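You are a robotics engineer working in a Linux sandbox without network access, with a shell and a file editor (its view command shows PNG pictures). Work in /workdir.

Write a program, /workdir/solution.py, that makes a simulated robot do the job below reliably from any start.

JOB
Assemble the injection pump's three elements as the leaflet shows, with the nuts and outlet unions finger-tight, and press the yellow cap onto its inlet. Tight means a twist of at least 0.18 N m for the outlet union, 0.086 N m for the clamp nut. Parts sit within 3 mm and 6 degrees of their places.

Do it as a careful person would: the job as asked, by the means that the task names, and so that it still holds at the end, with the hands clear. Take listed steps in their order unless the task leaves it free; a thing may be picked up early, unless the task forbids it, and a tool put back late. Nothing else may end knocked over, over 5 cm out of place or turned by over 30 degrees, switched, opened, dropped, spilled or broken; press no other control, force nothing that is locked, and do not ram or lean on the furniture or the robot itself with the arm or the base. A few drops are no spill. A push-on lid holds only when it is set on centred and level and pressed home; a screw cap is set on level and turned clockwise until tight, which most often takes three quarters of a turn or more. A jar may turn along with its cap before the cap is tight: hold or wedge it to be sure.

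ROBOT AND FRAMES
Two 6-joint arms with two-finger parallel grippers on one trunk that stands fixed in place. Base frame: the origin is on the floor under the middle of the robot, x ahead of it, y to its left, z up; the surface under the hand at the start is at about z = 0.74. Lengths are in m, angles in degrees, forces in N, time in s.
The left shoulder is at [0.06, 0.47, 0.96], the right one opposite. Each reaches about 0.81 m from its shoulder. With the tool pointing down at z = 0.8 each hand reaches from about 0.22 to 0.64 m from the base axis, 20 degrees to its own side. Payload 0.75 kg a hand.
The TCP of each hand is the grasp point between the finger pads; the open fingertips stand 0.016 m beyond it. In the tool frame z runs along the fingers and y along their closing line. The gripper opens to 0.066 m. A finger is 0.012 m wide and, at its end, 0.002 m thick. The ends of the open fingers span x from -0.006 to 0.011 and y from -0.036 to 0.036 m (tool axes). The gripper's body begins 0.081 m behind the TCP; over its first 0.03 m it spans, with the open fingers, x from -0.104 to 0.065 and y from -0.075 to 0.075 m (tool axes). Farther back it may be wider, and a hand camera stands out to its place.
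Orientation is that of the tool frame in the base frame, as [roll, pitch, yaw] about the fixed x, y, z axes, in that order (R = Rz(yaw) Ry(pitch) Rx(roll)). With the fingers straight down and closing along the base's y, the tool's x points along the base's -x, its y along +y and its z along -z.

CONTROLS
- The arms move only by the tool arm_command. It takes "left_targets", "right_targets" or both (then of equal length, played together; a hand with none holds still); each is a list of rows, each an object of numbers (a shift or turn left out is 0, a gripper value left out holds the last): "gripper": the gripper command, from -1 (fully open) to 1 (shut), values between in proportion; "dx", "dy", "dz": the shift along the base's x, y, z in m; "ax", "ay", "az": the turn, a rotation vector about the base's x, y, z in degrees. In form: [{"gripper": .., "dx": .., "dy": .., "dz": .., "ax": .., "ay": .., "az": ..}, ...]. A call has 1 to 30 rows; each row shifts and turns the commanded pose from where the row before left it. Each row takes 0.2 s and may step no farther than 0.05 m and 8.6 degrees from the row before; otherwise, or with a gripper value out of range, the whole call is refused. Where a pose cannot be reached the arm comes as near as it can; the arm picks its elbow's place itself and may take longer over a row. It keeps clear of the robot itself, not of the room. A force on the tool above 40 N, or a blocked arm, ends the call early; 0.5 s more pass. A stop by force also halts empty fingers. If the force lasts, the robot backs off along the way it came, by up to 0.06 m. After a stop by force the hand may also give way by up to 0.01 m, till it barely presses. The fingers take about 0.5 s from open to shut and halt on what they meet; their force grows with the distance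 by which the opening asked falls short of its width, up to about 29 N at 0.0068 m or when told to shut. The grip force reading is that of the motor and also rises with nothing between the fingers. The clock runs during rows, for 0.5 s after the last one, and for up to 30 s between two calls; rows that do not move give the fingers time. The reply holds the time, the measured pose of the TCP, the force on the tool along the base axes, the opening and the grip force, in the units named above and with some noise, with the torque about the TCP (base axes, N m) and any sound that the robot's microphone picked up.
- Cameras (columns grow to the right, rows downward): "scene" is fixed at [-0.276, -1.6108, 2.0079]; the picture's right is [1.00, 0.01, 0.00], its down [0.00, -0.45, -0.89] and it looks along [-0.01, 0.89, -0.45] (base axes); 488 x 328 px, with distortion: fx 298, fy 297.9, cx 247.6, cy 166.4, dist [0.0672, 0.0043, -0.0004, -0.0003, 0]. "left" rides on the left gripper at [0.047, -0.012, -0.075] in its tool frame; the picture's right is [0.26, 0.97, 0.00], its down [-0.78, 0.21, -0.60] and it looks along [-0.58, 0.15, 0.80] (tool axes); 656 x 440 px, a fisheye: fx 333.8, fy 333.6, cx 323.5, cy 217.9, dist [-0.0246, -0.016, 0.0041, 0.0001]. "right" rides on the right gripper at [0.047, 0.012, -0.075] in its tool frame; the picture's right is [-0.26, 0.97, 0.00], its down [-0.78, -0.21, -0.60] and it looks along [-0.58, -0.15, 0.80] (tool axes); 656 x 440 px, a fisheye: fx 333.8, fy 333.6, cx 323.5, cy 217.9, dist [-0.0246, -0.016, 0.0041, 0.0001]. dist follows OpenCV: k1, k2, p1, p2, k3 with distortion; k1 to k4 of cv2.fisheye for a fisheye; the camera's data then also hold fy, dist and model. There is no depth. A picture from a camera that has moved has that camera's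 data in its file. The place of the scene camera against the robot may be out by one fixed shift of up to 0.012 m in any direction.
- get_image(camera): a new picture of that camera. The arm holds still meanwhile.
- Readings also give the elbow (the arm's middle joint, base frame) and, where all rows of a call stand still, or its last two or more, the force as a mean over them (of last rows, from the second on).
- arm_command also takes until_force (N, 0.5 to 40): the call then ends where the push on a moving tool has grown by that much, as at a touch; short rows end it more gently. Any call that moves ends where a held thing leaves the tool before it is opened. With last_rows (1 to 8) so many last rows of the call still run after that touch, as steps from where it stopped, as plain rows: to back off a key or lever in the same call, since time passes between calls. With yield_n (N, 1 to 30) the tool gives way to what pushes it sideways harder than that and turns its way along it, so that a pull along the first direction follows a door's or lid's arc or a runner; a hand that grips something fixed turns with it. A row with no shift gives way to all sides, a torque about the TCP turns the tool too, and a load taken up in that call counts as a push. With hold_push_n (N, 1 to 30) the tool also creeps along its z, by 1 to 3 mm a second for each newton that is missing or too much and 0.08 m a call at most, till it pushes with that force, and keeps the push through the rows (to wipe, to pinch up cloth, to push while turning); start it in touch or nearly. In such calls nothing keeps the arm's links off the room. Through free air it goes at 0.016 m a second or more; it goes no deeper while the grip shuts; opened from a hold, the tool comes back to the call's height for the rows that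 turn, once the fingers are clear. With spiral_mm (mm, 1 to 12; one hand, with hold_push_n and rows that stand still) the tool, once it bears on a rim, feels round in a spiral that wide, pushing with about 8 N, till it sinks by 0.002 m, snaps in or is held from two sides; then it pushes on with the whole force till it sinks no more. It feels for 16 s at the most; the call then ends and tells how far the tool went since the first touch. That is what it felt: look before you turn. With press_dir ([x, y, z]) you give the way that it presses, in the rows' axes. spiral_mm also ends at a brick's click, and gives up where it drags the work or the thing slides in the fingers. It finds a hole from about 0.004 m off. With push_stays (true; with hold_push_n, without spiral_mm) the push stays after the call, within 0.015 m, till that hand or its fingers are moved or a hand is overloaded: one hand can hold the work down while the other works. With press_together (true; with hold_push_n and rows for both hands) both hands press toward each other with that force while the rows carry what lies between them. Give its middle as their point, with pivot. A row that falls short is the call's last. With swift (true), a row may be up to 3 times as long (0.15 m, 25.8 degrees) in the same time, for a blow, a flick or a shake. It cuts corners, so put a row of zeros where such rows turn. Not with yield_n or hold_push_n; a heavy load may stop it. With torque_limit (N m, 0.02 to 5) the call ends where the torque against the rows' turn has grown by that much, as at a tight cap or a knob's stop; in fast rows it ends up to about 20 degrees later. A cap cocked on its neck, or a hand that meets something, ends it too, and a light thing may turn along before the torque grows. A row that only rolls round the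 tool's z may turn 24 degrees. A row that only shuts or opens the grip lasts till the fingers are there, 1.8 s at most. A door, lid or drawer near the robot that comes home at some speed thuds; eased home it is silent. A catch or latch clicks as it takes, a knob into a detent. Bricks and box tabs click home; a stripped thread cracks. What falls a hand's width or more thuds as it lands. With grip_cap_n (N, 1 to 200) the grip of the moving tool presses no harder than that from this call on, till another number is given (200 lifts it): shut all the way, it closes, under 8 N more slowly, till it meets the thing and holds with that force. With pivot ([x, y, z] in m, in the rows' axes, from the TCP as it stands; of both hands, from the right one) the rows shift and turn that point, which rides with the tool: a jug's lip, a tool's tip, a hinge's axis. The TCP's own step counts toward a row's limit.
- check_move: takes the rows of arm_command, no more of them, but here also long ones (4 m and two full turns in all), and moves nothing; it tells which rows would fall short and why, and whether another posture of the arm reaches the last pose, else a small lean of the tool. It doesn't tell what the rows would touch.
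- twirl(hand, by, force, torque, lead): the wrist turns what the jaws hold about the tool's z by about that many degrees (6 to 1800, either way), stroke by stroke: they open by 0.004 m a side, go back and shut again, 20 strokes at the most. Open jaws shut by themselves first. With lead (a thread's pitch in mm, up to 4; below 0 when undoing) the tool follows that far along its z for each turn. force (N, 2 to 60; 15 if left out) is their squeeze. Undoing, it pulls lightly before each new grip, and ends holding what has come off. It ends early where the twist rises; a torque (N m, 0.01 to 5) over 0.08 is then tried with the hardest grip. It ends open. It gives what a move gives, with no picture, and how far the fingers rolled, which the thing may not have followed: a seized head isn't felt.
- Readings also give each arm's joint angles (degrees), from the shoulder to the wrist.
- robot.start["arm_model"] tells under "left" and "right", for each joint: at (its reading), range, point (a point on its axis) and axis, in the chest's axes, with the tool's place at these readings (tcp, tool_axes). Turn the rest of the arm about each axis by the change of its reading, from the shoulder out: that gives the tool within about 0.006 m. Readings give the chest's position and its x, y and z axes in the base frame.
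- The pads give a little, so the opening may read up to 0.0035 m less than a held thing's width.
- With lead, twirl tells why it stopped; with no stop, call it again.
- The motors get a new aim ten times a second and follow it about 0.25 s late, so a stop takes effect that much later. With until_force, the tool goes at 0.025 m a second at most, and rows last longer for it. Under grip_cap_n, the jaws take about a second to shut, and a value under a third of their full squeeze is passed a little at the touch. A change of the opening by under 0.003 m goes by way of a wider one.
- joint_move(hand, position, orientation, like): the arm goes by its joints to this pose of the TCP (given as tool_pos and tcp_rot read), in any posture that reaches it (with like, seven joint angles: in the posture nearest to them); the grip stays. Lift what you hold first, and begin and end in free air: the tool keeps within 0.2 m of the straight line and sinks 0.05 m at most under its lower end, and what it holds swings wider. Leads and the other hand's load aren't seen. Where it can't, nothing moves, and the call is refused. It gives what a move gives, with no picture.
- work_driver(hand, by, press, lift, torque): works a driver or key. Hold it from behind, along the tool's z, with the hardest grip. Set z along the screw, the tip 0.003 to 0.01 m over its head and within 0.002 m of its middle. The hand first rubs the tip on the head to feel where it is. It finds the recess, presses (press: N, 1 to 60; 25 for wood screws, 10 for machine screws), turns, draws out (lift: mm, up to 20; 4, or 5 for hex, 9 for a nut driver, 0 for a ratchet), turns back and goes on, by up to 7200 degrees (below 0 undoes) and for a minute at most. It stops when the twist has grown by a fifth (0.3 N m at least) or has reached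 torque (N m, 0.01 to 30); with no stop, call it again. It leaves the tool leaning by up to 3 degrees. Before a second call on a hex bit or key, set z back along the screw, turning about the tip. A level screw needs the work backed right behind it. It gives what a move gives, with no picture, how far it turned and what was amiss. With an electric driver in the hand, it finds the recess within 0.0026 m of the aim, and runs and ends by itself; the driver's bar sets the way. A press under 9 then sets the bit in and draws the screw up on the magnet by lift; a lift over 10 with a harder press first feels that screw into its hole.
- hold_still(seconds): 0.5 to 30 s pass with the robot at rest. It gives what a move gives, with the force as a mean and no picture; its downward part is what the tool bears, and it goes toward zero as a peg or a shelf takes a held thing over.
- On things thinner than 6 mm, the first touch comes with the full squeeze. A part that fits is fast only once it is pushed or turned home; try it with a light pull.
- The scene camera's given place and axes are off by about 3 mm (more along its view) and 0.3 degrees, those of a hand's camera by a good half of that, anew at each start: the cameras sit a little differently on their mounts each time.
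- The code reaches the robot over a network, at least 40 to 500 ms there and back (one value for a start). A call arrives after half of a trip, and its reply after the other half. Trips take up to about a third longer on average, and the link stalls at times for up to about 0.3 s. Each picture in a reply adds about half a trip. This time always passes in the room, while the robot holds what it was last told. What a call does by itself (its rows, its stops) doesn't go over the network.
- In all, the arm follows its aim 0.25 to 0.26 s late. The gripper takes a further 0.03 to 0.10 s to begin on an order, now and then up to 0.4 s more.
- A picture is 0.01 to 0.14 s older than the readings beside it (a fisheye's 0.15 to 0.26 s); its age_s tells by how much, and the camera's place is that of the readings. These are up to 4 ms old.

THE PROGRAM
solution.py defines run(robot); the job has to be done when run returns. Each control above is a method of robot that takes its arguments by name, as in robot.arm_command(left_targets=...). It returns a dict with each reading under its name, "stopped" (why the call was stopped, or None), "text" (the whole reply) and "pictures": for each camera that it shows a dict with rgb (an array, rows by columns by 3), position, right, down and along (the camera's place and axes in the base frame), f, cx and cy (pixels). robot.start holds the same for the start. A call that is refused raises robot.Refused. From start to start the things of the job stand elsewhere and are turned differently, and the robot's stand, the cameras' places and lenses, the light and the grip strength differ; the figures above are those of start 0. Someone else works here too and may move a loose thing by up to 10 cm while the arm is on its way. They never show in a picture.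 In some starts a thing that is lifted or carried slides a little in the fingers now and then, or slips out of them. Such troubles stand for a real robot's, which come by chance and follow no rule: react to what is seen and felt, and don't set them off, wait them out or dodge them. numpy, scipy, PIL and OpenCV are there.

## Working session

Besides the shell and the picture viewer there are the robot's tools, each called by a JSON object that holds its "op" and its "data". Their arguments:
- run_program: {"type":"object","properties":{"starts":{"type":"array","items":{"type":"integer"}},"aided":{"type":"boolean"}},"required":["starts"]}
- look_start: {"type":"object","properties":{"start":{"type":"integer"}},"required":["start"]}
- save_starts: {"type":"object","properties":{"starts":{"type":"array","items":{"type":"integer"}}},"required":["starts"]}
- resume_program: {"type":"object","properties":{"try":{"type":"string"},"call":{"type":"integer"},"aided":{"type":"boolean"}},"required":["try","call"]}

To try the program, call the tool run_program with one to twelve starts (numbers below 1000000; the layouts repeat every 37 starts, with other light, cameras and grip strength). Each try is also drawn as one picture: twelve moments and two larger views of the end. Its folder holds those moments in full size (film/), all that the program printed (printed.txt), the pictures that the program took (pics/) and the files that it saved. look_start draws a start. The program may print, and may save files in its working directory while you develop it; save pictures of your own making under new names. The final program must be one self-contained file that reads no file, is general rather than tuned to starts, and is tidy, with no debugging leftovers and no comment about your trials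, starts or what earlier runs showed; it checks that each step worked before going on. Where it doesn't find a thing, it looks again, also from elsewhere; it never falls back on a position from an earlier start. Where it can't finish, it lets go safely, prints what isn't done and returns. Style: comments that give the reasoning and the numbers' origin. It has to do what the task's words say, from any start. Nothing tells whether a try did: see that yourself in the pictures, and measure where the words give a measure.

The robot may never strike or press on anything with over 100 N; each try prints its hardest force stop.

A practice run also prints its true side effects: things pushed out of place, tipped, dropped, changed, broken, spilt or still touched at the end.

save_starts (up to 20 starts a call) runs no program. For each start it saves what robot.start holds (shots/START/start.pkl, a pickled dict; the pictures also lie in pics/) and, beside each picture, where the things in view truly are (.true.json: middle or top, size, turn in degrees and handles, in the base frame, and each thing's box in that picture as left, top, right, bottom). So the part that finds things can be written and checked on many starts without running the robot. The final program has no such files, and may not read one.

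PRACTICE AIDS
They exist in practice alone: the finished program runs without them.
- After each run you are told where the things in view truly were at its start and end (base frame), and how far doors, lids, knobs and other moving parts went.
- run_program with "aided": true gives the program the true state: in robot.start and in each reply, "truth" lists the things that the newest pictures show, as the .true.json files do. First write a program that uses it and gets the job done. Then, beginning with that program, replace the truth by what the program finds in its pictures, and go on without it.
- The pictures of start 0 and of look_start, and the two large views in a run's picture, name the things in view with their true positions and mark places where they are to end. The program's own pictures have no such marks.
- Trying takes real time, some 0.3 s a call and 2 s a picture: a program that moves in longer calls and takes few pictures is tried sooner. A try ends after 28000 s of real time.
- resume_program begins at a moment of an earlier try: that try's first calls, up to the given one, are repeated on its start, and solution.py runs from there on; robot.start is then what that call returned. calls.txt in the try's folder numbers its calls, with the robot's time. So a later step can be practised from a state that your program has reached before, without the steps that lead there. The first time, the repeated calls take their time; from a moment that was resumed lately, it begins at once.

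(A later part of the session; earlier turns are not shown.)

```bash
cd /workdir; cat src/00* 2>/dev/null; cat src/10_kin.py src/20_shape.py
```

```text
import functools
import itertools

import cv2
import numpy as np
from scipy.spatial.transform import Rotation

MM = 0.001
DEG = np.pi / 180
UP = np.array([0.0, 0.0, 1.0])
HANDS = ('left', 'right')


# ---------------------------------------------------------------- poses and kinematics

def rot_x(a):
    c, s = np.cos(a), np.sin(a)
    return np.array([[1, 0, 0], [0, c, -s], [0, s, c]])


def rot_y(a):
    c, s = np.cos(a), np.sin(a)
    return np.array([[c, 0, s], [0, 1, 0], [-s, 0, c]])


def rot_z(a):
    c, s = np.cos(a), np.sin(a)
    return np.array([[c, -s, 0], [s, c, 0], [0, 0, 1]])


def turn(vector):
    return cv2.Rodrigues(np.array(vector, float))[0]


def turn_of(matrix):
    return Rotation.from_matrix(matrix).as_rotvec()


def pose(place=(0, 0, 0), axes=np.eye(3)):
    out = np.eye(4)
    out[:3, :3], out[:3, 3] = axes, place
    return out


def inverse(p):
    return pose(-p[:3, :3].T @ p[:3, 3], p[:3, :3].T)


def apply(p, points):
    return np.asarray(points) @ p[:3, :3].T + p[:3, 3]


def nudge(p, twist):
    """The pose shifted by twist[:3] and turned about its own origin by twist[3:] (outer axes)."""
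    return pose(p[:3, 3] + twist[:3], turn(twist[3:]) @ p[:3, :3])


def gap(p, ref):
    """The twist that nudges ref into p."""
    return np.r_[p[:3, 3] - ref[:3, 3], turn_of(p[:3, :3] @ ref[:3, :3].T)]


def lifted(p, height):
    return pose(p[:3, 3] + height * UP, p[:3, :3])


def yaw_of(p):
    return np.arctan2(p[1, 0] - p[0, 1], p[0, 0] + p[1, 1])


def wrap(angle, period=2 * np.pi):
    return (angle + period / 2) % period - period / 2


def eased(count):
    """Shares of a way, up to 1, that begin and end slowly."""
    share = np.arange(1, count + 1) / count
    return share ** 2 * (3 - 2 * share)


def leaning(heading, lean):
    """Tool axes that lean from straight down toward a heading, with the camera underneath."""
    return rot_z(heading) @ rot_y(np.pi - lean)


# Link sizes as robot.start["arm_model"] gives them. The arms mirror each other.
MIRROR = {'left': -1.0, 'right': 1.0}
SHOULDER = {'left': np.array([0.06, 0.47, 0.96]), 'right': np.array([0.06, -0.47, 0.96])}
UPPER_ARM = np.array([0.06, 0.0, 0.3])
FOREARM = 0.3
WRIST_TO_TCP = 0.1997


def chain(hand, q):
    """Tool pose, elbow and wrist centre for six joint angles."""
    m = MIRROR[hand]
    upper = rot_z(m * q[0]) @ rot_y(q[1])
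    fore = upper @ rot_y(q[2])
    elbow = SHOULDER[hand] + upper @ UPPER_ARM
    wrist = elbow + FOREARM * fore[:, 2]
    axes = fore @ rot_z(m * q[3]) @ rot_y(q[4]) @ rot_z(m * q[5])
    return pose(wrist + WRIST_TO_TCP * axes[:, 2], axes), elbow, wrist


def forward(hand, q):
    return chain(hand, q)[0]


def jacobian(hand, q):
    here = forward(hand, q)
    return np.array([gap(forward(hand, q + d), here) for d in np.eye(6) * 1e-5]).T / 1e-5


def backward(hand, tool):
    """Joint angles for a tool pose (elbow up, wrist bent down), or None beyond reach."""
    m = MIRROR[hand]
    w = tool[:3, 3] - WRIST_TO_TCP * tool[:3, 2] - SHOULDER[hand]
    upper, crank = np.linalg.norm(UPPER_ARM), np.arctan2(UPPER_ARM[0], UPPER_ARM[2])
    cosine = (w @ w - upper ** 2 - FOREARM ** 2) / (2 * upper * FOREARM)
    if abs(cosine) > 1:
        return None
    bend, waist = np.arccos(cosine), np.arctan2(w[1], w[0])
    shoulder = (np.arctan2(np.hypot(w[0], w[1]), w[2]) - crank
                - np.arctan2(FOREARM * np.sin(bend), upper + FOREARM * np.cos(bend)))
    r = (rot_z(waist) @ rot_y(shoulder + bend + crank)).T @ tool[:3, :3]
    return np.array([m * waist, shoulder, bend + crank, m * np.arctan2(r[1, 2], r[0, 2]),
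                     np.arccos(np.clip(r[2, 2], -1, 1)), m * np.arctan2(r[2, 1], -r[2, 0])])


def bearing(hand, point):
    """Heading from a shoulder to a point."""
    d = np.asarray(point) - SHOULDER[hand]
    return np.arctan2(d[1], d[0])


def refine_joints(hand, coarse, tool):
    """Joint angles that explain a tool pose read to 0.1 mm, from angles read to 0.1 degree."""
    weight = np.repeat([1 / (0.1 * MM), 1 / (0.06 * DEG)], 3)
    system = np.vstack([jacobian(hand, coarse) * weight[:, None], np.eye(6) / (0.06 * DEG)])
    miss = gap(tool, forward(hand, coarse))
    return coarse + np.linalg.lstsq(system, np.r_[miss * weight, np.zeros(6)], rcond=None)[0]


def read_joints(reply, hand):
    axes = Rotation.from_euler('xyz', reply[hand + '_tcp_rot'], degrees=True).as_matrix()
    coarse = np.radians(np.delete(reply[hand + '_joint angles'], 2))    # the third entry is a dummy
    return refine_joints(hand, coarse, pose(reply[hand + '_tool_pos'], axes))


def read_camera(picture):
    axes = np.array([picture['right'], picture['down'], picture['along']]).T
    return pose(picture['position'], Rotation.from_matrix(axes).as_matrix())



# ---------------------------------------------------------------- shapes and their visible edges

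def along_line(a, b, spacing):
    count = int(np.linalg.norm(b - a) / spacing + 0.7)
    return (a + np.outer(np.arange(count) + 0.5, b - a) / max(count, 1),
            np.tile((b - a) / np.linalg.norm(b - a), (count, 1)))


def along_ring(centre, radius, z, spacing):
    a = np.linspace(0, 2 * np.pi, max(8, int(2 * np.pi * radius / spacing)), endpoint=False)
    c, s = np.cos(a), np.sin(a)
    return np.c_[centre[0] + radius * c, centre[1] + radius * s, z + 0 * a], np.c_[-s, c, 0 * a]


class Prism:
    """An upright round or convex prism, perhaps with round holes. Built in mm, kept in m."""

    def __init__(self, low, high, diameter=None, corners=None, at=(0, 0), holes=(), rims=(True, True), sides=True):
        self.low, self.high, self.at = low * MM, high * MM, np.array(at, float) * MM
        self.radius = None if diameter is None else diameter * MM / 2
        self.corners = None if corners is None else np.array(corners, float) * MM + self.at
        self.holes = [(np.array([x, y]) * MM + self.at, d * MM / 2) for x, y, d in holes]
        self.rims, self.sides = rims, sides     # which of its edges show clearly in pictures
        self.extent = self.radius or np.linalg.norm(self.corners - self.at, axis=1).max()
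        if corners is not None:
            self.runs = np.roll(self.corners, -1, 0) - self.corners
            self.normals = self.runs[:, ::-1] * [1, -1] / np.linalg.norm(self.runs, axis=1)[:, None]
            self.levels = (self.normals * self.corners).sum(1)

    def edges(self, eye, spacing):
        """Points and tangents along its rims, creases and outline as seen from eye."""
        out = []
        for z in itertools.compress((self.low, self.high), self.rims):
            if self.radius:
                out.append(along_ring(self.at, self.radius, z, spacing))
            else:
                out += [along_line(np.r_[c, z], np.r_[c + run, z], spacing) for c, run in zip(self.corners, self.runs)]
            out += [along_ring(centre, radius, z, spacing) for centre, radius in self.holes]
        uprights = []
        if self.sides and self.radius:
            d = eye[:2] - self.at
            if np.linalg.norm(d) > self.radius:
                swing = np.arccos(self.radius / np.linalg.norm(d))
                uprights = [self.at + self.radius * np.array([np.cos(a), np.sin(a)])
                            for a in np.arctan2(d[1], d[0]) + np.array([swing, -swing])]
        elif self.sides:
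            facing = self.normals @ eye[:2] > self.levels
            sharp = (self.normals * np.roll(self.normals, 1, 0)).sum(1) < np.cos(40 * DEG)
            uprights = self.corners[(facing != np.roll(facing, 1)) | (facing & sharp)]
        return out + [along_line(np.r_[foot, self.low], np.r_[foot, self.high], spacing) for foot in uprights]

    def hides(self, points, eye, skin=0.15 * MM):
        """Whether it lies between each point and the eye; the skin keeps its own edges in sight."""
        ray = eye - points + 1e-12

        def within(centre, radius):
            d = points[:, :2] - centre
            a, b = (ray[:, :2] ** 2).sum(1), (d * ray[:, :2]).sum(1)
            root = np.sqrt(np.maximum(b * b - a * ((d * d).sum(1) - radius ** 2), 0))
            return (-b - root) / a, (-b + root) / a

        ends = (np.array([[self.low + skin], [self.high - skin]]) - points[:, 2]) / ray[:, 2]
        enter, leave = np.maximum(ends.min(0), 0), np.minimum(ends.max(0), 1)
        if self.radius:
            first, last = within(self.at, self.radius - skin)
        else:
            rate = ray[:, :2] @ self.normals.T + 1e-15
            cross = (self.levels - skin - points[:, :2] @ self.normals.T) / rate
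            first, last = np.where(rate < 0, cross, -9).max(1), np.where(rate > 0, cross, 9).min(1)
        enter, leave = np.maximum(enter, first), np.minimum(leave, last)
        hidden = enter < leave
        for centre, radius in self.holes:
            first, last = within(centre, radius + skin)
            hidden &= (enter < first) | (leave > last)
        return hidden

    def distance(self, points):
        """About how far each point lies outside it (holes left aside)."""
        if self.radius:
            aside = np.linalg.norm(points[..., :2] - self.at, axis=-1) - self.radius
        else:
            aside = (points[..., :2] @ self.normals.T - self.levels).max(-1)
        beyond = np.maximum(self.low - points[..., 2], points[..., 2] - self.high)
        return np.hypot(np.maximum(aside, 0), np.maximum(beyond, 0)) + np.minimum(np.maximum(aside, beyond), 0)


class Mark:
    """A line drawn on a shape, through corners given in mm. It hides nothing."""

    def __init__(self, corners):
        self.corners = np.array(corners, float) * MM

    def edges(self, eye, spacing):
        return [along_line(a, b, spacing) for a, b in zip(self.corners, self.corners[1:])]

    def hides(self, points, eye):
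        return np.zeros(len(points), bool)

    def distance(self, points):
        return np.full(points.shape[:-1], np.inf)


def oblong(length, width, radius=0):
    """Corners, anticlockwise, of a rectangle with rounded corners."""
    steps = np.linspace(0, np.pi / 2, 5 if radius else 1)
    return [(sx * (length / 2 - radius) + radius * np.cos(a + k * np.pi / 2),
             sy * (width / 2 - radius) + radius * np.sin(a + k * np.pi / 2))
            for k, (sx, sy) in enumerate([(1, 1), (-1, 1), (-1, -1), (1, -1)]) for a in steps]


def hexagon(across_flats):
    return [across_flats / np.sqrt(3) * np.array([np.cos(a), np.sin(a)]) for a in np.arange(6) * np.pi / 3]


def hidden_by(prisms, placed, points, eye):
    back = inverse(placed)
    points, eye = apply(back, points), apply(back, eye)
    hidden = np.zeros(len(points), bool)
    for prism in prisms:
        hidden |= prism.hides(points, eye)
    return hidden


def visible_edges(prisms, eye, spacing):
    """Edge points and tangents, in the shape's own frame, that the shape itself leaves in sight."""
    pieces = [piece for prism in prisms for piece in prism.edges(eye, spacing)]
    points, tangents = (np.vstack(column) for column in zip(*pieces))
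    seen = ~hidden_by(prisms, np.eye(4), points, eye)
    return points[seen], tangents[seen]


def lozenge(middle, end, reach):
    """Outline round a middle circle and two smaller ones at x = +-reach (diameters)."""
    flank = np.arccos((middle - end) / 2 / reach)
    half = [(reach + end / 2 * np.cos(a), end / 2 * np.sin(a)) for a in np.linspace(-flank, flank, 9)]
    half += [(middle / 2 * np.cos(a), middle / 2 * np.sin(a)) for a in np.linspace(flank, np.pi - flank, 5)]
    return np.vstack([half, -np.array(half)])
```

```bash
cd /workdir; cat src/22_view.py src/24_fit.py src/26_models.py
```

```text
# ---------------------------------------------------------------- pictures

class View:
    """A fisheye picture with the camera's pose and the pixels that show the scene."""

    def __init__(self, picture, camera):
        self.picture, self.camera = picture, camera
        self.rgb = picture['rgb'].astype(np.float32)
        self.focal = np.array([picture['f'], picture['fy']])
        self.centre = np.array([picture['cx'], picture['cy']])
        self.bend = np.r_[picture['dist'][::-1], 1.0]
        self.smooth = cv2.GaussianBlur(self.rgb, (0, 0), 0.6)
        self.uncover()

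    def uncover(self):
        rows, columns = np.indices(self.rgb.shape[:2])
        # The lens circle darkens the corners from about 335 px off the middle.
        self.clear = (np.hypot(columns - self.centre[0], rows - self.centre[1]) < 335).astype(np.uint8)
        self.clear[:3] = self.clear[-3:] = self.clear[:, :3] = self.clear[:, -3:] = 0

    def pixels(self, local):
        """Pixels of points given in the camera's frame."""
        off = np.hypot(local[..., 0], local[..., 1]) + 1e-12
        angle = np.minimum(np.arctan2(off, local[..., 2]), 1.6)
        return local[..., :2] * (angle * np.polyval(self.bend, angle ** 2) / off)[..., None] * self.focal + self.centre

    def project(self, points):
        return self.pixels(apply(inverse(self.camera), points))

    def rays(self, pixels):
        flat = (np.asarray(pixels) - self.centre) / self.focal
        off = np.linalg.norm(flat, axis=-1) + 1e-12
        angle = off
        for _ in range(6):
            angle = off / np.polyval(self.bend, angle ** 2)
        local = np.concatenate([flat * (np.sin(angle) / off)[..., None], np.cos(angle)[..., None]], -1)
        return local @ self.camera[:3, :3].T

    def on_level(self, pixels, height):
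        rays, eye = self.rays(pixels), self.camera[:3, 3]
        return eye + rays * ((height - eye[2]) / np.minimum(rays[..., 2], -1e-3))[..., None]

    @staticmethod
    def sample(image, pixels, how=cv2.INTER_LINEAR):
        flat = np.asarray(pixels, np.float32).reshape(-1, 2)
        padded = np.zeros((-(-max(len(flat), 1) // 512) * 512, 2), np.float32)
        padded[:len(flat)] = flat
        values = cv2.remap(image, padded.reshape(-1, 512, 2), None, how)
        return values.reshape(len(padded), -1)[:len(flat)].reshape(np.shape(pixels)[:-1] + image.shape[2:])

    def shows(self, pixels):
        return self.sample(self.clear, pixels, cv2.INTER_NEAREST) > 0

    def table_colour(self):
        """The commonest colour where the picture looks down on the table's level."""
        pixels = np.mgrid[0:self.rgb.shape[1]:12, 0:self.rgb.shape[0]:12].reshape(2, -1).T
        pixels = pixels[self.shows(pixels) & (self.rays(pixels)[:, 2] < -0.45)]
        colours = self.sample(self.smooth, pixels)
        coolness = np.log((colours[:, 2] + 8) / (colours[:, 0] + 8))
        return np.median(colours[coolness >= np.median(coolness)], 0)

    def normals(self, points, tangents):
        pixels = self.project(points)
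        along = self.project(points + 0.1 * MM * tangents) - pixels
        along /= np.linalg.norm(along, axis=-1, keepdims=True) + 1e-12
        return pixels, along[..., ::-1] * [1, -1]

    def steps(self, pixels, normals, reach, keep=3):
        """The strongest colour steps across each edge point: offset (px), contrast and brighter side."""
        across = np.arange(-reach - 1.5, reach + 1.6, 0.5)
        spots = (pixels[:, None, None] + across[:, None, None] * normals[:, None, None]
                 + np.array([-1.0, 0.0, 1.0])[:, None] * (normals[:, ::-1] * [1, -1])[:, None, None])
        profile = self.sample(self.smooth, spots, cv2.INTER_CUBIC).mean(2)
        change = profile[:, 2:] - profile[:, :-2]
        size = np.linalg.norm(change, axis=-1) / np.sqrt(3)
        left, middle, right = size[:, :-2], size[:, 1:-1], size[:, 2:]
        peak = np.where((middle >= left) & (middle > right) & self.shows(spots[:, 2:-2, 1]), middle, 0)
        fine = across[2:-2] + 0.25 * (left - right) / np.minimum(left - 2 * middle + right, -1e-6)
        best = np.argsort(-peak, axis=1)[:, :keep]
        return [np.take_along_axis(a, best, 1) for a in (fine, peak, np.sign(change.sum(-1))[:, 1:-1])]

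    def cover(self, points, margin):
        """Blank out the convex body spanned by these points (camera frame), and margin px round it."""
        mix = np.linspace(0, 1, 9)[:, None, None, None]
        chords = (mix * points[:, None] + (1 - mix) * points[None]).reshape(9, -1, 3)
        chords[..., 2] = np.maximum(chords[..., 2], 1 * MM)
        hull = cv2.convexHull(np.round(self.pixels(chords.reshape(-1, 3))).astype(np.int32))
        cv2.fillConvexPoly(self.clear, hull, 0)
        cv2.polylines(self.clear, [hull], True, 0, 2 * margin + 1)


def edge_rows(view, prisms, placed, others=()):
    """Edge points that the view should show: world points, pixels and picture normals."""
    eye = view.camera[:3, 3]
    spacing = 3.0 * np.linalg.norm(eye - placed[:3, 3]) / view.focal[0]
    points, tangents = visible_edges(prisms, apply(inverse(placed), eye), spacing)
    points, tangents = apply(placed, points), tangents @ placed[:3, :3].T
    pixels, normals = view.normals(points, tangents)
    seen = view.shows(pixels)
    for their_prisms, their_pose in others:
        seen[seen] = ~hidden_by(their_prisms, their_pose, points[seen], eye)
    return points[seen], pixels[seen], normals[seen]


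def pixel_rates(view, points, normals, origin):
    """How far each edge point moves across its edge (px) per twist of the body about origin."""
    pixels = view.project(points)
    slope = np.stack([((view.project(points + d) - pixels) * normals).sum(1) for d in np.eye(3) * 1e-5], 1) / 1e-5
    return np.hstack([slope, np.cross(points - origin, slope)])


def firmness(contrast):
    """Trust in a colour step, 0 to 1: grain makes steps of up to about 3 grey levels per pixel."""
    return contrast ** 2 / (contrast ** 2 + 6.0 ** 2)


class Fit:
    """A body's pose refined until its edges lie on colour steps in one or more views."""

    def __init__(self, views, prisms, start, prior, others=(), reaches=(5, 3, 2, 2), centre=None):
        """prior is the information (inverse covariance) of the twist away from centre (or start)."""
        self.pose, self.match, self.count, self.information = start, 0.0, 0, np.zeros((6, 6))
        centre = start if centre is None else centre
        bleed = 0.0     # bright sides bleed over dark ones by a part of a pixel
        for reach in reaches:
            found = []
            for view in views:
                points, pixels, normals = edge_rows(view, prisms, self.pose, others)
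                if len(points):
                    found.append([pixel_rates(view, points, normals, self.pose[:3, 3]),
                                  *view.steps(pixels, normals, reach)])
            if not found:
                return
            rates, offsets, contrast, side = (np.vstack(column) for column in zip(*found))
            trust, away, step = firmness(contrast), gap(self.pose, centre), np.zeros(6)
            for spread in np.geomspace(0.6 * reach, max(0.55, 0.2 * reach), 6):
                misses = offsets + bleed * side - (rates @ step)[:, None]
                weights = trust / (1 + (misses / spread) ** 2) ** 2
                best = np.arange(len(rates)), weights.argmax(1)
                rows = np.c_[rates, -side[best]]
                # Errors along one edge go together, so a point counts for less than its own scatter.
                normal = rows.T @ (rows * weights[best][:, None]) / 1.0 ** 2
                pull = rows.T @ (weights[best] * offsets[best]) / 1.0 ** 2
                normal[6, 6] += 1 / 0.3 ** 2
                whole = normal.copy()
                whole[:6, :6] += prior
                pull[:6] -= prior @ away
                *step, bleed = np.linalg.solve(whole, pull)
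                step = np.array(step)
            self.pose = nudge(self.pose, step)
        self.information = normal[:6, :6] - np.outer(normal[:6, 6], normal[6, :6]) / normal[6, 6]
        self.count = len(rates)
        self.match = float((trust * np.exp(-0.5 * (misses / 0.8) ** 2)).max(1).mean())

    def sure(self, match, count):
        return self.match >= match and self.count >= count


def firm(shift, tilt, spin=None):
    """Information of a pose known to these standard errors; shift may be one per axis."""
    return np.diag(1 / np.r_[np.ones(3) * shift, tilt, tilt, tilt if spin is None else spin] ** 2)


def about(information, axes, lever):
    """Information given in these axes about a point at lever from a body's origin, restated for Fit."""
    move = np.kron(np.eye(2), axes.T)
    move[:3, 3:] = axes.T @ np.cross(np.eye(3), lever).T
    return move.T @ information @ move



# ---------------------------------------------------------------- the gripper, the pump and its parts

FULL_OPENING = 66 * MM
PAD = np.array([3.5, 0, 13]) * MM       # the middle of the fingertips, where they pinch
TABLE = 0.74


def finger_edges(width):
    """The two long edges and the end of each finger's inner face, in the tool frame."""
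    edges = [[(9.2, 3.8, 12.3), (13.9, 13.8, -10.9)], [(-3.4, 0.4, 11.4), (-20.5, 5.1, -36.3)],
             [(1.4, -0.1, 16.4), (6.1, 0, 16.7)]]
    return [Mark((np.array(edge) + [0, width / MM / 2, 0]) * [1, side, 1]) for edge in edges for side in (-1, 1)]


def finger_hulls(width):
    """Convex pieces of both fingers in the tool frame, as the hand cameras show them."""
    blade = [(x, y, 14.7) for x in (-1.2, 8.7) for y in (0.3, 1.6)]
    blade += [(18.5, 5.5, -33), (18.5, 24.5, -33), (-22, 6.5, -42), (-22, 27, -42)]
    blade += [(x, y, -58) for x in (-27, 18) for y in (8.2, 27)]
    knuckle = [(16.5 + 10 * np.cos(a), y, -48 + 10 * np.sin(a)) for a in np.arange(12) * np.pi / 6 for y in (7, 28)]
    root = list(itertools.product((-22, 20), (8.5, 29), (-56, -82)))
    return [(np.array(piece) * MM + [0, width / 2, 0]) * [1, side, 1]
            for piece in (blade, knuckle, root) for side in (-1, 1)]


@functools.lru_cache
def gripper_points(opening):
    """Points all over the gripper's edges in the tool frame, to test for room."""
    boxes = [((-22, 22), (-75, 75), (-103, -78)),       # rail
             ((35, 66), (-28, 28), (-105, -72)),        # hand camera, on either hand
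             ((-125, -40), (-25, 25), (-145, -92)),     # housing on the other side
             ((-42, 25), (-30, 30), (-200, -103))]      # wrist
    hulls = finger_hulls(opening) + [np.array(list(itertools.product(*box))) * MM for box in boxes]
    points = np.vstack([np.linspace(a, b, int(np.linalg.norm(b - a) / (7 * MM)) + 2)
                        for hull in hulls for a, b in itertools.combinations(hull, 2)])
    cells = points / np.where(points[:, 2:] > -25 * MM, 3 * MM, 12 * MM)
    return points[np.unique(np.round(cells), axis=0, return_index=True)[1]]


# The pump's frame lies in the middle of its top face, with y along the row of elements.
ELEMENTS = (-50, 0, 50)
STUDS = (-90, 90)
PUMP_HEIGHT = 124 * MM
PLAIN = dict(rims=(False, False), sides=False)     # in the way, but with no sharp edges to go by
INLET = (-58, 72)
PUMP_BODY = [Prism(-124, -118, corners=oblong(156, 306), at=(0, -17.5), **PLAIN),
             Prism(-116, -8, corners=oblong(70, 208), **PLAIN),
             Prism(-116, -42, corners=oblong(86, 208), **PLAIN),
             Prism(-116, -4, corners=oblong(90, 58), at=(0, -133), **PLAIN),
             Prism(-95, -55, corners=oblong(50, 40), at=(-60, -22), **PLAIN),
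             Prism(-95, -50, corners=oblong(40, 40), at=(0, 124), **PLAIN)]
PUMP = [Prism(-20, 0, corners=oblong(63.1, 204.3, 5.3), holes=[(0, y, 25) for y in ELEMENTS],
              rims=(False, True), sides=False),
        *[Prism(0, 7.7, 17.7, at=(0, y)) for y in STUDS],
        *[Prism(7.7, 27.2, 7.6, at=(0, y)) for y in STUDS],
        *[Prism(0, 6, 5.8, at=(x, y), rims=(False, False)) for x in (-21, 21) for y in ELEMENTS],
        Mark([(-35.4, y, z) for y, z in ((47.5, -8.4), (-91.2, -8.4), (-91.2, -36.9), (47.5, -36.9), (47.5, -8.4))]),
        Mark([(-35.4, y, z) for y, z in ((13.1, -13.3), (-57.1, -13.3), (-57.1, -33.3), (13.1, -33.3), (13.1, -13.3))]),
        Prism(-3, -2, 11.5, at=INLET, holes=[(0, 0, 5.5)], rims=(False, True), sides=False),
        Prism(-16.4, -3, 13.8, at=INLET, rims=(False, False)),
        Prism(-22, -16.4, corners=np.fliplr(hexagon(18.8))[::-1], at=INLET),
        Prism(-50, -22, 26, at=INLET, **PLAIN),
        *PUMP_BODY]

class Kind:
    """A kind of part: its shape, how it stands and how it is gripped. Given in mm, kept in m."""

    def __init__(self, name, count, shape, rest, grip, width, look, mass=0.02, period=0, holder=(), sign=None):
        self.name, self.count, self.shape, self.holder = name, count, shape, list(holder)
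        self.mass = mass
        self.sign = sign or shape + self.holder     # what to look for while its turn is unknown
        self.rest = rest * MM           # height of its foot above the table
        self.grip = grip * MM           # height above its foot at which the pads hold it
        self.width = width * MM         # and its width there
        self.look = np.array(look)      # ranges of its warmth and brightness, see Scan.tint
        self.period = period * DEG      # the turn after which it looks the same; 0 if round
        self.height = max(prism.high for prism in shape)
        self.radius = max(prism.extent for prism in shape)
        self.points = np.vstack([points for prism in shape for points, _ in prism.edges(UP + [1, 0, 0], 6 * MM)]
                                + [along_ring((0, 0), shape[0].radius or MM, 0, 6 * MM)[0]])


TOP, LOW, BARE = dict(rims=(False, True)), dict(rims=(True, False)), dict(rims=(False, False))
BARREL = Kind('barrel', 3, [Prism(0, 35, 22, **BARE),
                            Prism(35, 43, corners=lozenge(32, 15, 21), holes=[(x, 0, 6.8) for x in (-21, 21)]),
                            Prism(43, 60, 30, holes=[(0, 0, 22.4)], **TOP)],
              rest=6, grip=54, width=30, look=((-1, 1), (-3, -0.7)), mass=0.15, period=180,
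              holder=[Prism(-6, 24, corners=oblong(45, 58), **PLAIN)],
              sign=[Prism(43, 60, 30, holes=[(0, 0, 22.4)], **TOP)])
PLATE = Kind('clamp plate', 1, [Prism(0, 6, corners=oblong(43.5, 203.5, 7.4),
                                      holes=[(0, y, 33.6) for y in ELEMENTS] + [(0, y, 11) for y in STUDS])],
             rest=16, grip=4, width=44, look=((-1, 2), (-1, 1)), period=180,
             holder=[Prism(-16, -1, corners=oblong(36, 160), **PLAIN)],
             sign=[Prism(0, 6, 60, holes=[(0, 0, 33.6)], **TOP)])
NUT = Kind('clamp nut', 2, [Prism(0, 1.5, 18.8), Prism(1.5, 10.8, corners=hexagon(13.7), holes=[(0, 0, 8.75)])],
           rest=0, grip=9, width=14, look=((-0.2, 0.35), (-0.4, 0.5)), period=60)
SEAT = Kind('valve seat', 3, [Prism(0, 5.4, 21.75), Prism(5.4, 21.6, 14.7, holes=[(0, 0, 9.7)])],
            rest=0, grip=19, width=15, look=((-0.2, 0.35), (-0.4, 0.5)))
VALVE = Kind('delivery valve', 3, [Prism(0, 15, 7.1, **BARE), Prism(15, 21.1, 11.6), Prism(21.1, 26.8, 6, **TOP)],
             rest=6, grip=19.5, width=12, look=((-0.2, 0.55), (-0.1, 1)),
             holder=[Prism(-6, 10, corners=oblong(28, 36), **PLAIN)])
SPRING = Kind('delivery spring', 3, [Prism(0, 17, 11.3, holes=[(0, 0, 9.3)])], rest=6, grip=13, width=12,
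              look=((-0.2, 0.9), (-2, -0.35)))
UNION = Kind('outlet union', 3, [Prism(0, 7.7, 21.5, **LOW), Prism(7.7, 29.7, corners=hexagon(25.9)),
                                 Prism(29.7, 42.3, 21.8), Prism(42.3, 57, 13.7, **BARE),
                                 Prism(57, 58, 11.6, holes=[(0, 0, 2.5)], sides=False, **TOP)],
             rest=0, grip=22, width=26, look=((0.45, 3), (-0.5, 1)), period=60)
CAP = Kind('dust cap', 1, [Prism(0, 15.3, 19.9)], rest=0, grip=10, width=20, look=((0.45, 3), (0.05, 1)))
# In the order of search: what is found easily is kept out of the search for the rest.
KINDS = (BARREL, UNION, PLATE, CAP, SEAT, NUT, SPRING, VALVE)
```

```bash
cd /workdir; cat src/30_arm.py src/50_bench.py
```

```text
# ---------------------------------------------------------------- one arm and its camera

# The joints are springs with friction: a joint rests up to BAND to either side of its command plus its
# sag, and creeps toward the middle. Measured with small steps; the load is that of these three masses.
MASSES = (0.8, 0.9, 0.35)       # kg at the elbow, the wrist and the TCP
SAG = np.array([0, 0.156, 0.104, 0, 0.6, 0]) * DEG      # per N m
BAND = np.array([0.13, 0.12, 0.28, 0.11, 0.12, 0.15]) * DEG
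BAND_GROWTH = np.array([0, 0.084, 0, 0, 0, 0]) * DEG    # per N m


class Arm:
    """One arm: its readings, their calibration, and moves that make up for the joints' friction."""

    def __init__(self, robot, hand):
        self.robot, self.hand = robot, hand
        self.errors = np.zeros(15)      # joint offsets, shift of the shoulder, twist of the gripper
        self.note(robot.start)
        self.aim = None                 # commanded joint angles, while they are known
        self.read_mount = inverse(forward(hand, self.q)) @ read_camera(robot.start['pictures'][hand])
        self.mount = self.read_mount    # the camera's true place on the gripper
        self.opening = FULL_OPENING     # as commanded
        self.held = None                # the part in the jaws, with its pose in the tool frame

    def note(self, reply):
        self.reply = reply
        self.q = read_joints(reply, self.hand)
        self.width = reply[self.hand + '_grip_width']

    def tool_at(self, q, errors):
        return pose(errors[6:9]) @ forward(self.hand, q + errors[:6]) @ nudge(np.eye(4), errors[9:])

    @property
    def tool(self):
        return self.tool_at(self.q, self.errors)

    def joints_for(self, tool):
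        """The readings at which the tool truly has this pose, or None beyond reach."""
        q = backward(self.hand, pose(-self.errors[6:9]) @ tool @ inverse(nudge(np.eye(4), self.errors[9:])))
        return None if q is None else q - self.errors[:6]

    def statics(self, q):
        """Per joint, the sag and the half width of the friction band in this posture."""
        def energy(angles):
            tool, elbow, wrist = chain(self.hand, angles)
            return 9.81 * (np.dot(MASSES, [elbow[2], wrist[2], tool[2, 3]]) + burden * tool[2, 3])

        burden = self.held.kind.mass if self.held else 0
        load = np.array([energy(q) - energy(q + d) for d in np.eye(6) * 1e-5]) / 1e-5
        return SAG * load, BAND + BAND_GROWTH * np.abs(load)

    def look(self):
        # A picture is up to 0.26 s older than its readings, so the arm must have come to rest.
        self.rest()
        picture = self.robot.get_image(camera=self.hand)['pictures'][self.hand]
        # The arm may creep on after a move, and the picture's own data are the newest reading.
        self.q = refine_joints(self.hand, self.q, read_camera(picture) @ inverse(self.read_mount))
        view = View(picture, self.tool @ self.mount)
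        view.q = self.q
        self.mask_fingers(view)
        return view

    def mask_fingers(self, view):
        view.uncover()
        for hull in finger_hulls(self.width):
            view.cover(apply(inverse(self.mount), hull), 3)

    def measure_mount(self, views):
        """Find the camera's true place from the open fingers, which stay sharp in a blend of pictures."""
        blend = View(dict(views[0].picture, rgb=np.mean([view.rgb for view in views], 0)), self.read_mount)
        fits = [Fit([blend], finger_edges(FULL_OPENING), pose(shift), firm(2.5 * MM, 0.15 * DEG), centre=np.eye(4))
                for shift in itertools.product((-2.4 * MM, 0, 2.4 * MM), repeat=3)]
        best = max(fits, key=lambda fit: fit.match)
        self.mount = inverse(best.pose) @ self.read_mount
        for view in views:
            view.camera = self.tool_at(view.q, self.errors) @ self.mount
            self.mask_fingers(view)
        return best.match > 0.8

    def jump(self, aim):
        """Command joint angles outright. Rows only add to the last command, which no reading gives."""
        tool = forward(self.hand, aim)
        angles = Rotation.from_matrix(tool[:3, :3]).as_euler('xyz', degrees=True)
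        self.aim = aim
        self.note(self.robot.joint_move(hand=self.hand, position=list(tool[:3, 3]), orientation=list(angles),
                                        like=list(np.insert(aim / DEG, 2, 0.0))))

    def sync(self):
        self.jump(self.q - self.statics(self.q)[0])

    def rest(self):
        """Put each command in the middle of its band, so that the arm stays where it is."""
        self.sync()

    def play(self, aims, openings=None, **options):
        """Command these joint angles, one row each (split where a row would be too long)."""
        if self.aim is None:
            self.sync()
        rows, before = [], forward(self.hand, self.aim)
        for aim, opening in zip(aims, openings or [self.opening] * len(aims)):
            whole = gap(forward(self.hand, aim), before)
            parts = int(max(np.linalg.norm(whole[:3]) / 0.04, np.linalg.norm(whole[3:]) / (7 * DEG))) + 1
            for q in np.linspace(self.aim, aim, parts + 1)[1:]:
                after = forward(self.hand, q)
                step = gap(after, before) * np.repeat([1, 1 / DEG], 3)
                rows.append(dict(zip(('dx', 'dy', 'dz', 'ax', 'ay', 'az'), map(float, step)),
                                 gripper=float(np.clip(1 - 2 * opening / FULL_OPENING, -1, 1))))
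                before = after
            self.aim, self.opening = np.array(aim), opening
        for k in range(0, len(rows), 30):
            self.note(self.robot.arm_command(**{self.hand + '_targets': rows[k:k + 30]}, **options))
            if self.reply['stopped'] or any('out of reach' in key for key in self.reply):
                self.aim = None
                return False
        return True

    def jaws(self, opening, **options):
        if self.aim is None:
            self.sync()
        self.play([self.aim], [opening], **options)

    def aims_for(self, path, slack=0.03 * DEG):
        """Commands for a run of joint angles: each joint's command leads it in the way it has to go."""
        aims, reached, way = [], self.q, np.zeros(6)
        for q in path:
            moving = np.abs(q - reached) > slack
            way, reached = np.where(moving, np.sign(q - reached), way), np.where(moving, q, reached)
            sag, band = self.statics(reached)
            aims.append(reached - sag + way * band)
        return aims

    def follow(self, path, **options):
        return self.play(self.aims_for(path), **options)

    def line(self, tool, step=10 * MM):
        """Joint angles along a straight line to a pose, easing in and out; None if out of reach."""
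        here = self.tool
        whole = gap(tool, here)
        count = int(1.5 * max(np.linalg.norm(whole[:3]) / step, np.linalg.norm(whole[3:]) / (5 * DEG))) + 2
        path = [self.joints_for(nudge(here, share * whole)) for share in eased(count)]
        return None if any(q is None for q in path) else path

    def steer(self, tool, point, tolerance):
        """Joint angles that bring a point of the tool to a pose nearby, moving as few joints as will do.

        The wrist's joints move the tool in finer steps than the others, at the price of a slight tilt."""
        here = self.tool @ pose(point)
        slope = np.array([gap(self.tool_at(self.q + d, self.errors) @ pose(point), here)
                          for d in np.eye(6) * 1e-5]).T / 1e-5 / tolerance[:, None]
        miss = gap(tool @ pose(point), here) / tolerance
        for joints in ([3, 4, 5], [0, 3, 4, 5], [1, 3, 4, 5], [2, 3, 4, 5], [0, 1, 3, 4, 5], [0, 2, 3, 4, 5]):
            step = np.zeros(6)
            step[joints] = np.linalg.lstsq(slope[:, joints], miss, rcond=None)[0]
            if np.abs(slope @ step - miss).max() < 0.6:
                return self.q + step
        return self.joints_for(tool)


# ---------------------------------------------------------------- the bench: what stands where, and ways between

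class Trouble(Exception):
    """A step did not work out."""


def room(points, bodies):
    """Per set of points (last axes: points, xyz), the distance to the table or the nearest body."""
    least = points[..., 2] - TABLE
    for prisms, placed in bodies:
        solid = [prism for prism in prisms if isinstance(prism, Prism)]
        reach = max(np.linalg.norm(prism.at) + prism.extent for prism in solid) + 30 * MM
        near = ((points[..., 2] < placed[2, 3] + max(prism.high for prism in solid) + 30 * MM)
                & (np.linalg.norm(points[..., :2] - placed[:2, 3], axis=-1) < reach))
        if near.any():
            local = apply(inverse(placed), points[near])
            least[near] = np.minimum.reduce([least[near]] + [prism.distance(local) for prism in solid])
    return np.minimum(least.min(-1), 30 * MM)


def comfortable(q):
    """Whether a posture keeps off the joint stops, the straight elbow and the straight wrist."""
    return q is not None and bool(np.all((q > np.radians([-160, -95, 33, -165, 12, -165]))
                                         & (q < np.radians([160, 66, 170, 165, 120, 165]))))


def facing(target, heading, lean, roll, distance):
    """A tool pose from which the camera sees the target just below the fingertips."""
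    axes = leaning(heading, lean) @ rot_z(roll)
    return pose(target - axes @ (distance * rot_y(-18 * DEG)[:, 2] + [0.047, 0, -0.075]), axes)


class Bench:
    """What the robot knows of the table, and moves that keep clear of it all."""

    def __init__(self, robot):
        self.arms = {hand: Arm(robot, hand) for hand in HANDS}
        self.calibration = Calibration(self.arms.values())
        self.loose, self.racks = [], []
        self.built = []                 # parts on the pump, with poses in the pump's frame
        self.active = None

    @property
    def pump(self):
        return self.calibration.pump

    def assembly(self, pump):
        return [(PUMP, pump)] + [(part.kind.shape, pump @ part.pose) for part in self.built]

    def bodies(self, but=None):
        return ((self.assembly(self.pump) if self.pump is not None else []) + self.racks
                + [(part.kind.shape, part.pose) for part in self.loose if part is not but])

    def room_along(self, arm, tools, opening, but=None):
        points = gripper_points(round(opening, 3))
        if arm.held:
            points = np.vstack([points, apply(arm.held.pose, arm.held.kind.points)])
        return room(np.array([apply(tool, points) for tool in tools]), self.bodies(but))

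    def use(self, hand):
        """The arm of this hand, once the other one is out of its way."""
        if self.active != hand:
            self.active = hand
            self.park(self.arms[HANDS[hand == 'left']])
        return self.arms[hand]

    def park(self, arm):
        self.travel(arm, pose(SHOULDER[arm.hand] * [0, 0.9, 0] + [0.28, 0, TABLE + 0.29], leaning(0, 0)))

    def travel(self, arm, tool, opening=None):
        """Swing to a pose by the joints, in as high an arc as it takes to clear everything."""
        goal, start = arm.joints_for(tool), arm.q
        if goal is None:
            raise Trouble('a pose is out of reach')
        widest = max(arm.width, opening or 0)
        for rise in np.array([0, 3, 6, 10, 15, 21, 28]) * DEG:
            share = eased(int((np.abs(goal - start).max() + 2 * rise) / (6 * DEG)) + 4)[:, None]
            across = share ** 2 * (3 - 2 * share) if rise else share
            path = start + across * (goal - start) - rise * np.sin(np.pi * share) * np.eye(6)[1]
            tools = [arm.tool_at(q, arm.errors) for q in np.vstack([start, path])]
            free = self.room_along(arm, tools, widest)
            places = np.array([each[:3, 3] for each in tools])
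            # 25 mm of room for the arm's lag, except near the ends, where it moves slowly.
            needed = np.minimum.reduce([free[end] - 2 * MM + 0.2 * np.linalg.norm(places - places[end], axis=1)
                                        for end in (0, -1)])
            if np.all(free >= np.minimum(needed, 25 * MM)):
                break
        arm.opening = arm.opening if opening is None else opening
        if not arm.follow(path):
            raise Trouble('the arm was stopped on its way')

    def survey_poses(self, hand, shifted=False):
        """Views from 0.2 m over the arm's side of the table: high enough for the tallest thing."""
        side = -MIRROR[hand]
        spots = [(0.38, 0.22, 0), (0.38, 0.39, 0), (0.48, 0.39, 5), (0.58, 0.39, 12), (0.58, 0.22, 15), (0.48, 0.21, 5)]
        if shifted:
            spots = [(0.33, 0.08, 0), (0.33, 0.3, 0), (0.42, 0.49, 0), (0.56, 0.48, 10), (0.62, 0.31, 20), (0.52, 0.3, 5)]
        return [pose([x, side * y, TABLE + 0.21], leaning(0, lean * DEG)) for x, y, lean in spots]

    def pictures(self, arm, tools):
        views = []
        for tool in tools:
            self.travel(arm, tool, FULL_OPENING)
            views.append(arm.look())
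        return views

    def sight_pump(self, arm, view):
        """Calibrate on one more picture of the bare pump."""
        view.camera = arm.tool_at(view.q, arm.errors) @ arm.mount
        fit = spot_pump(view, self.pump)
        if fit:
            self.calibration.add(arm, view, fit)
            self.calibration.solve(afresh=True)
        return bool(fit)

    def calibrate(self, hand):
        """Survey one side of the table and calibrate that arm on the pump. Gives the survey's views."""
        arm, side = self.use(hand), -MIRROR[hand]
        views = self.pictures(arm, self.survey_poses(hand))
        if not arm.measure_mount(views):
            views += self.pictures(arm, self.survey_poses(hand, shifted=True))
            arm.measure_mount(views)
        views += self.pictures(arm, [pose([0.38, 0.07 * side, TABLE + 0.23], leaning(0, 0))])
        for x, y, heading in ((0.47, 0.1, -15), (0.4, 0.05, -30), (0.5, 0.25, -10), (0.45, -0.02, -45)):
            if self.pump is None:
                tool = pose([x, y * side, TABLE + 0.28], leaning(heading * side * DEG, 27 * DEG))
                self.sight_pump(arm, self.pictures(arm, [tool])[0])
        if self.pump is None:
            raise Trouble('the pump was not found')
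        # Widely different wrist postures tell the joints' offsets apart.
        middle, missed, seen = self.pump[:3, 3], [], 0
        for swing, lean, roll in ((0, 35, -35), (28, 44, 0), (-18, 46, -10), (-25, 38, 30), (15, 38, 30), (10, 42, -20)):
            tool = facing(middle, bearing(hand, middle) + side * swing * DEG, lean * DEG, side * roll * DEG, 0.215)
            if seen < 4 and comfortable(arm.joints_for(tool)):
                missed += self.pictures(arm, [tool])
                # A picture that gave nothing may do so now that the camera's pose is known better.
                left = [view for view in missed[::-1] if not self.sight_pump(arm, view)]
                seen, missed = seen + len(missed) - len(left), left
        if seen < 3:
            raise Trouble('the %s arm could not be calibrated on the pump' % hand)
        return views

    def survey(self):
        views = {hand: self.calibrate(hand) for hand in HANDS}
        for hand, arm in self.arms.items():
            for view in views[hand]:
                view.camera = arm.tool_at(view.q, arm.errors) @ arm.mount
        self.search(Scan(views['left'] + views['right'], self.pump), KINDS)

    def search(self, scan, kinds):
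        """Add the parts of these kinds that are still unaccounted for."""
        for prisms, placed in [(part.kind.shape + part.kind.holder, part.pose) for part in self.loose]:
            scan.exclude(prisms, placed)
        for kind in kinds:
            known = self.loose + self.built + [arm.held for arm in self.arms.values() if arm.held]
            missing = kind.count - sum(part.kind is kind for part in known)
            for part in scan.find(kind, missing) if missing > 0 else []:
                self.loose.append(part)
                if kind.holder:
                    self.racks.append((kind.holder, pose(part.pose[:3, 3], part.pose[:3, :3])))
```

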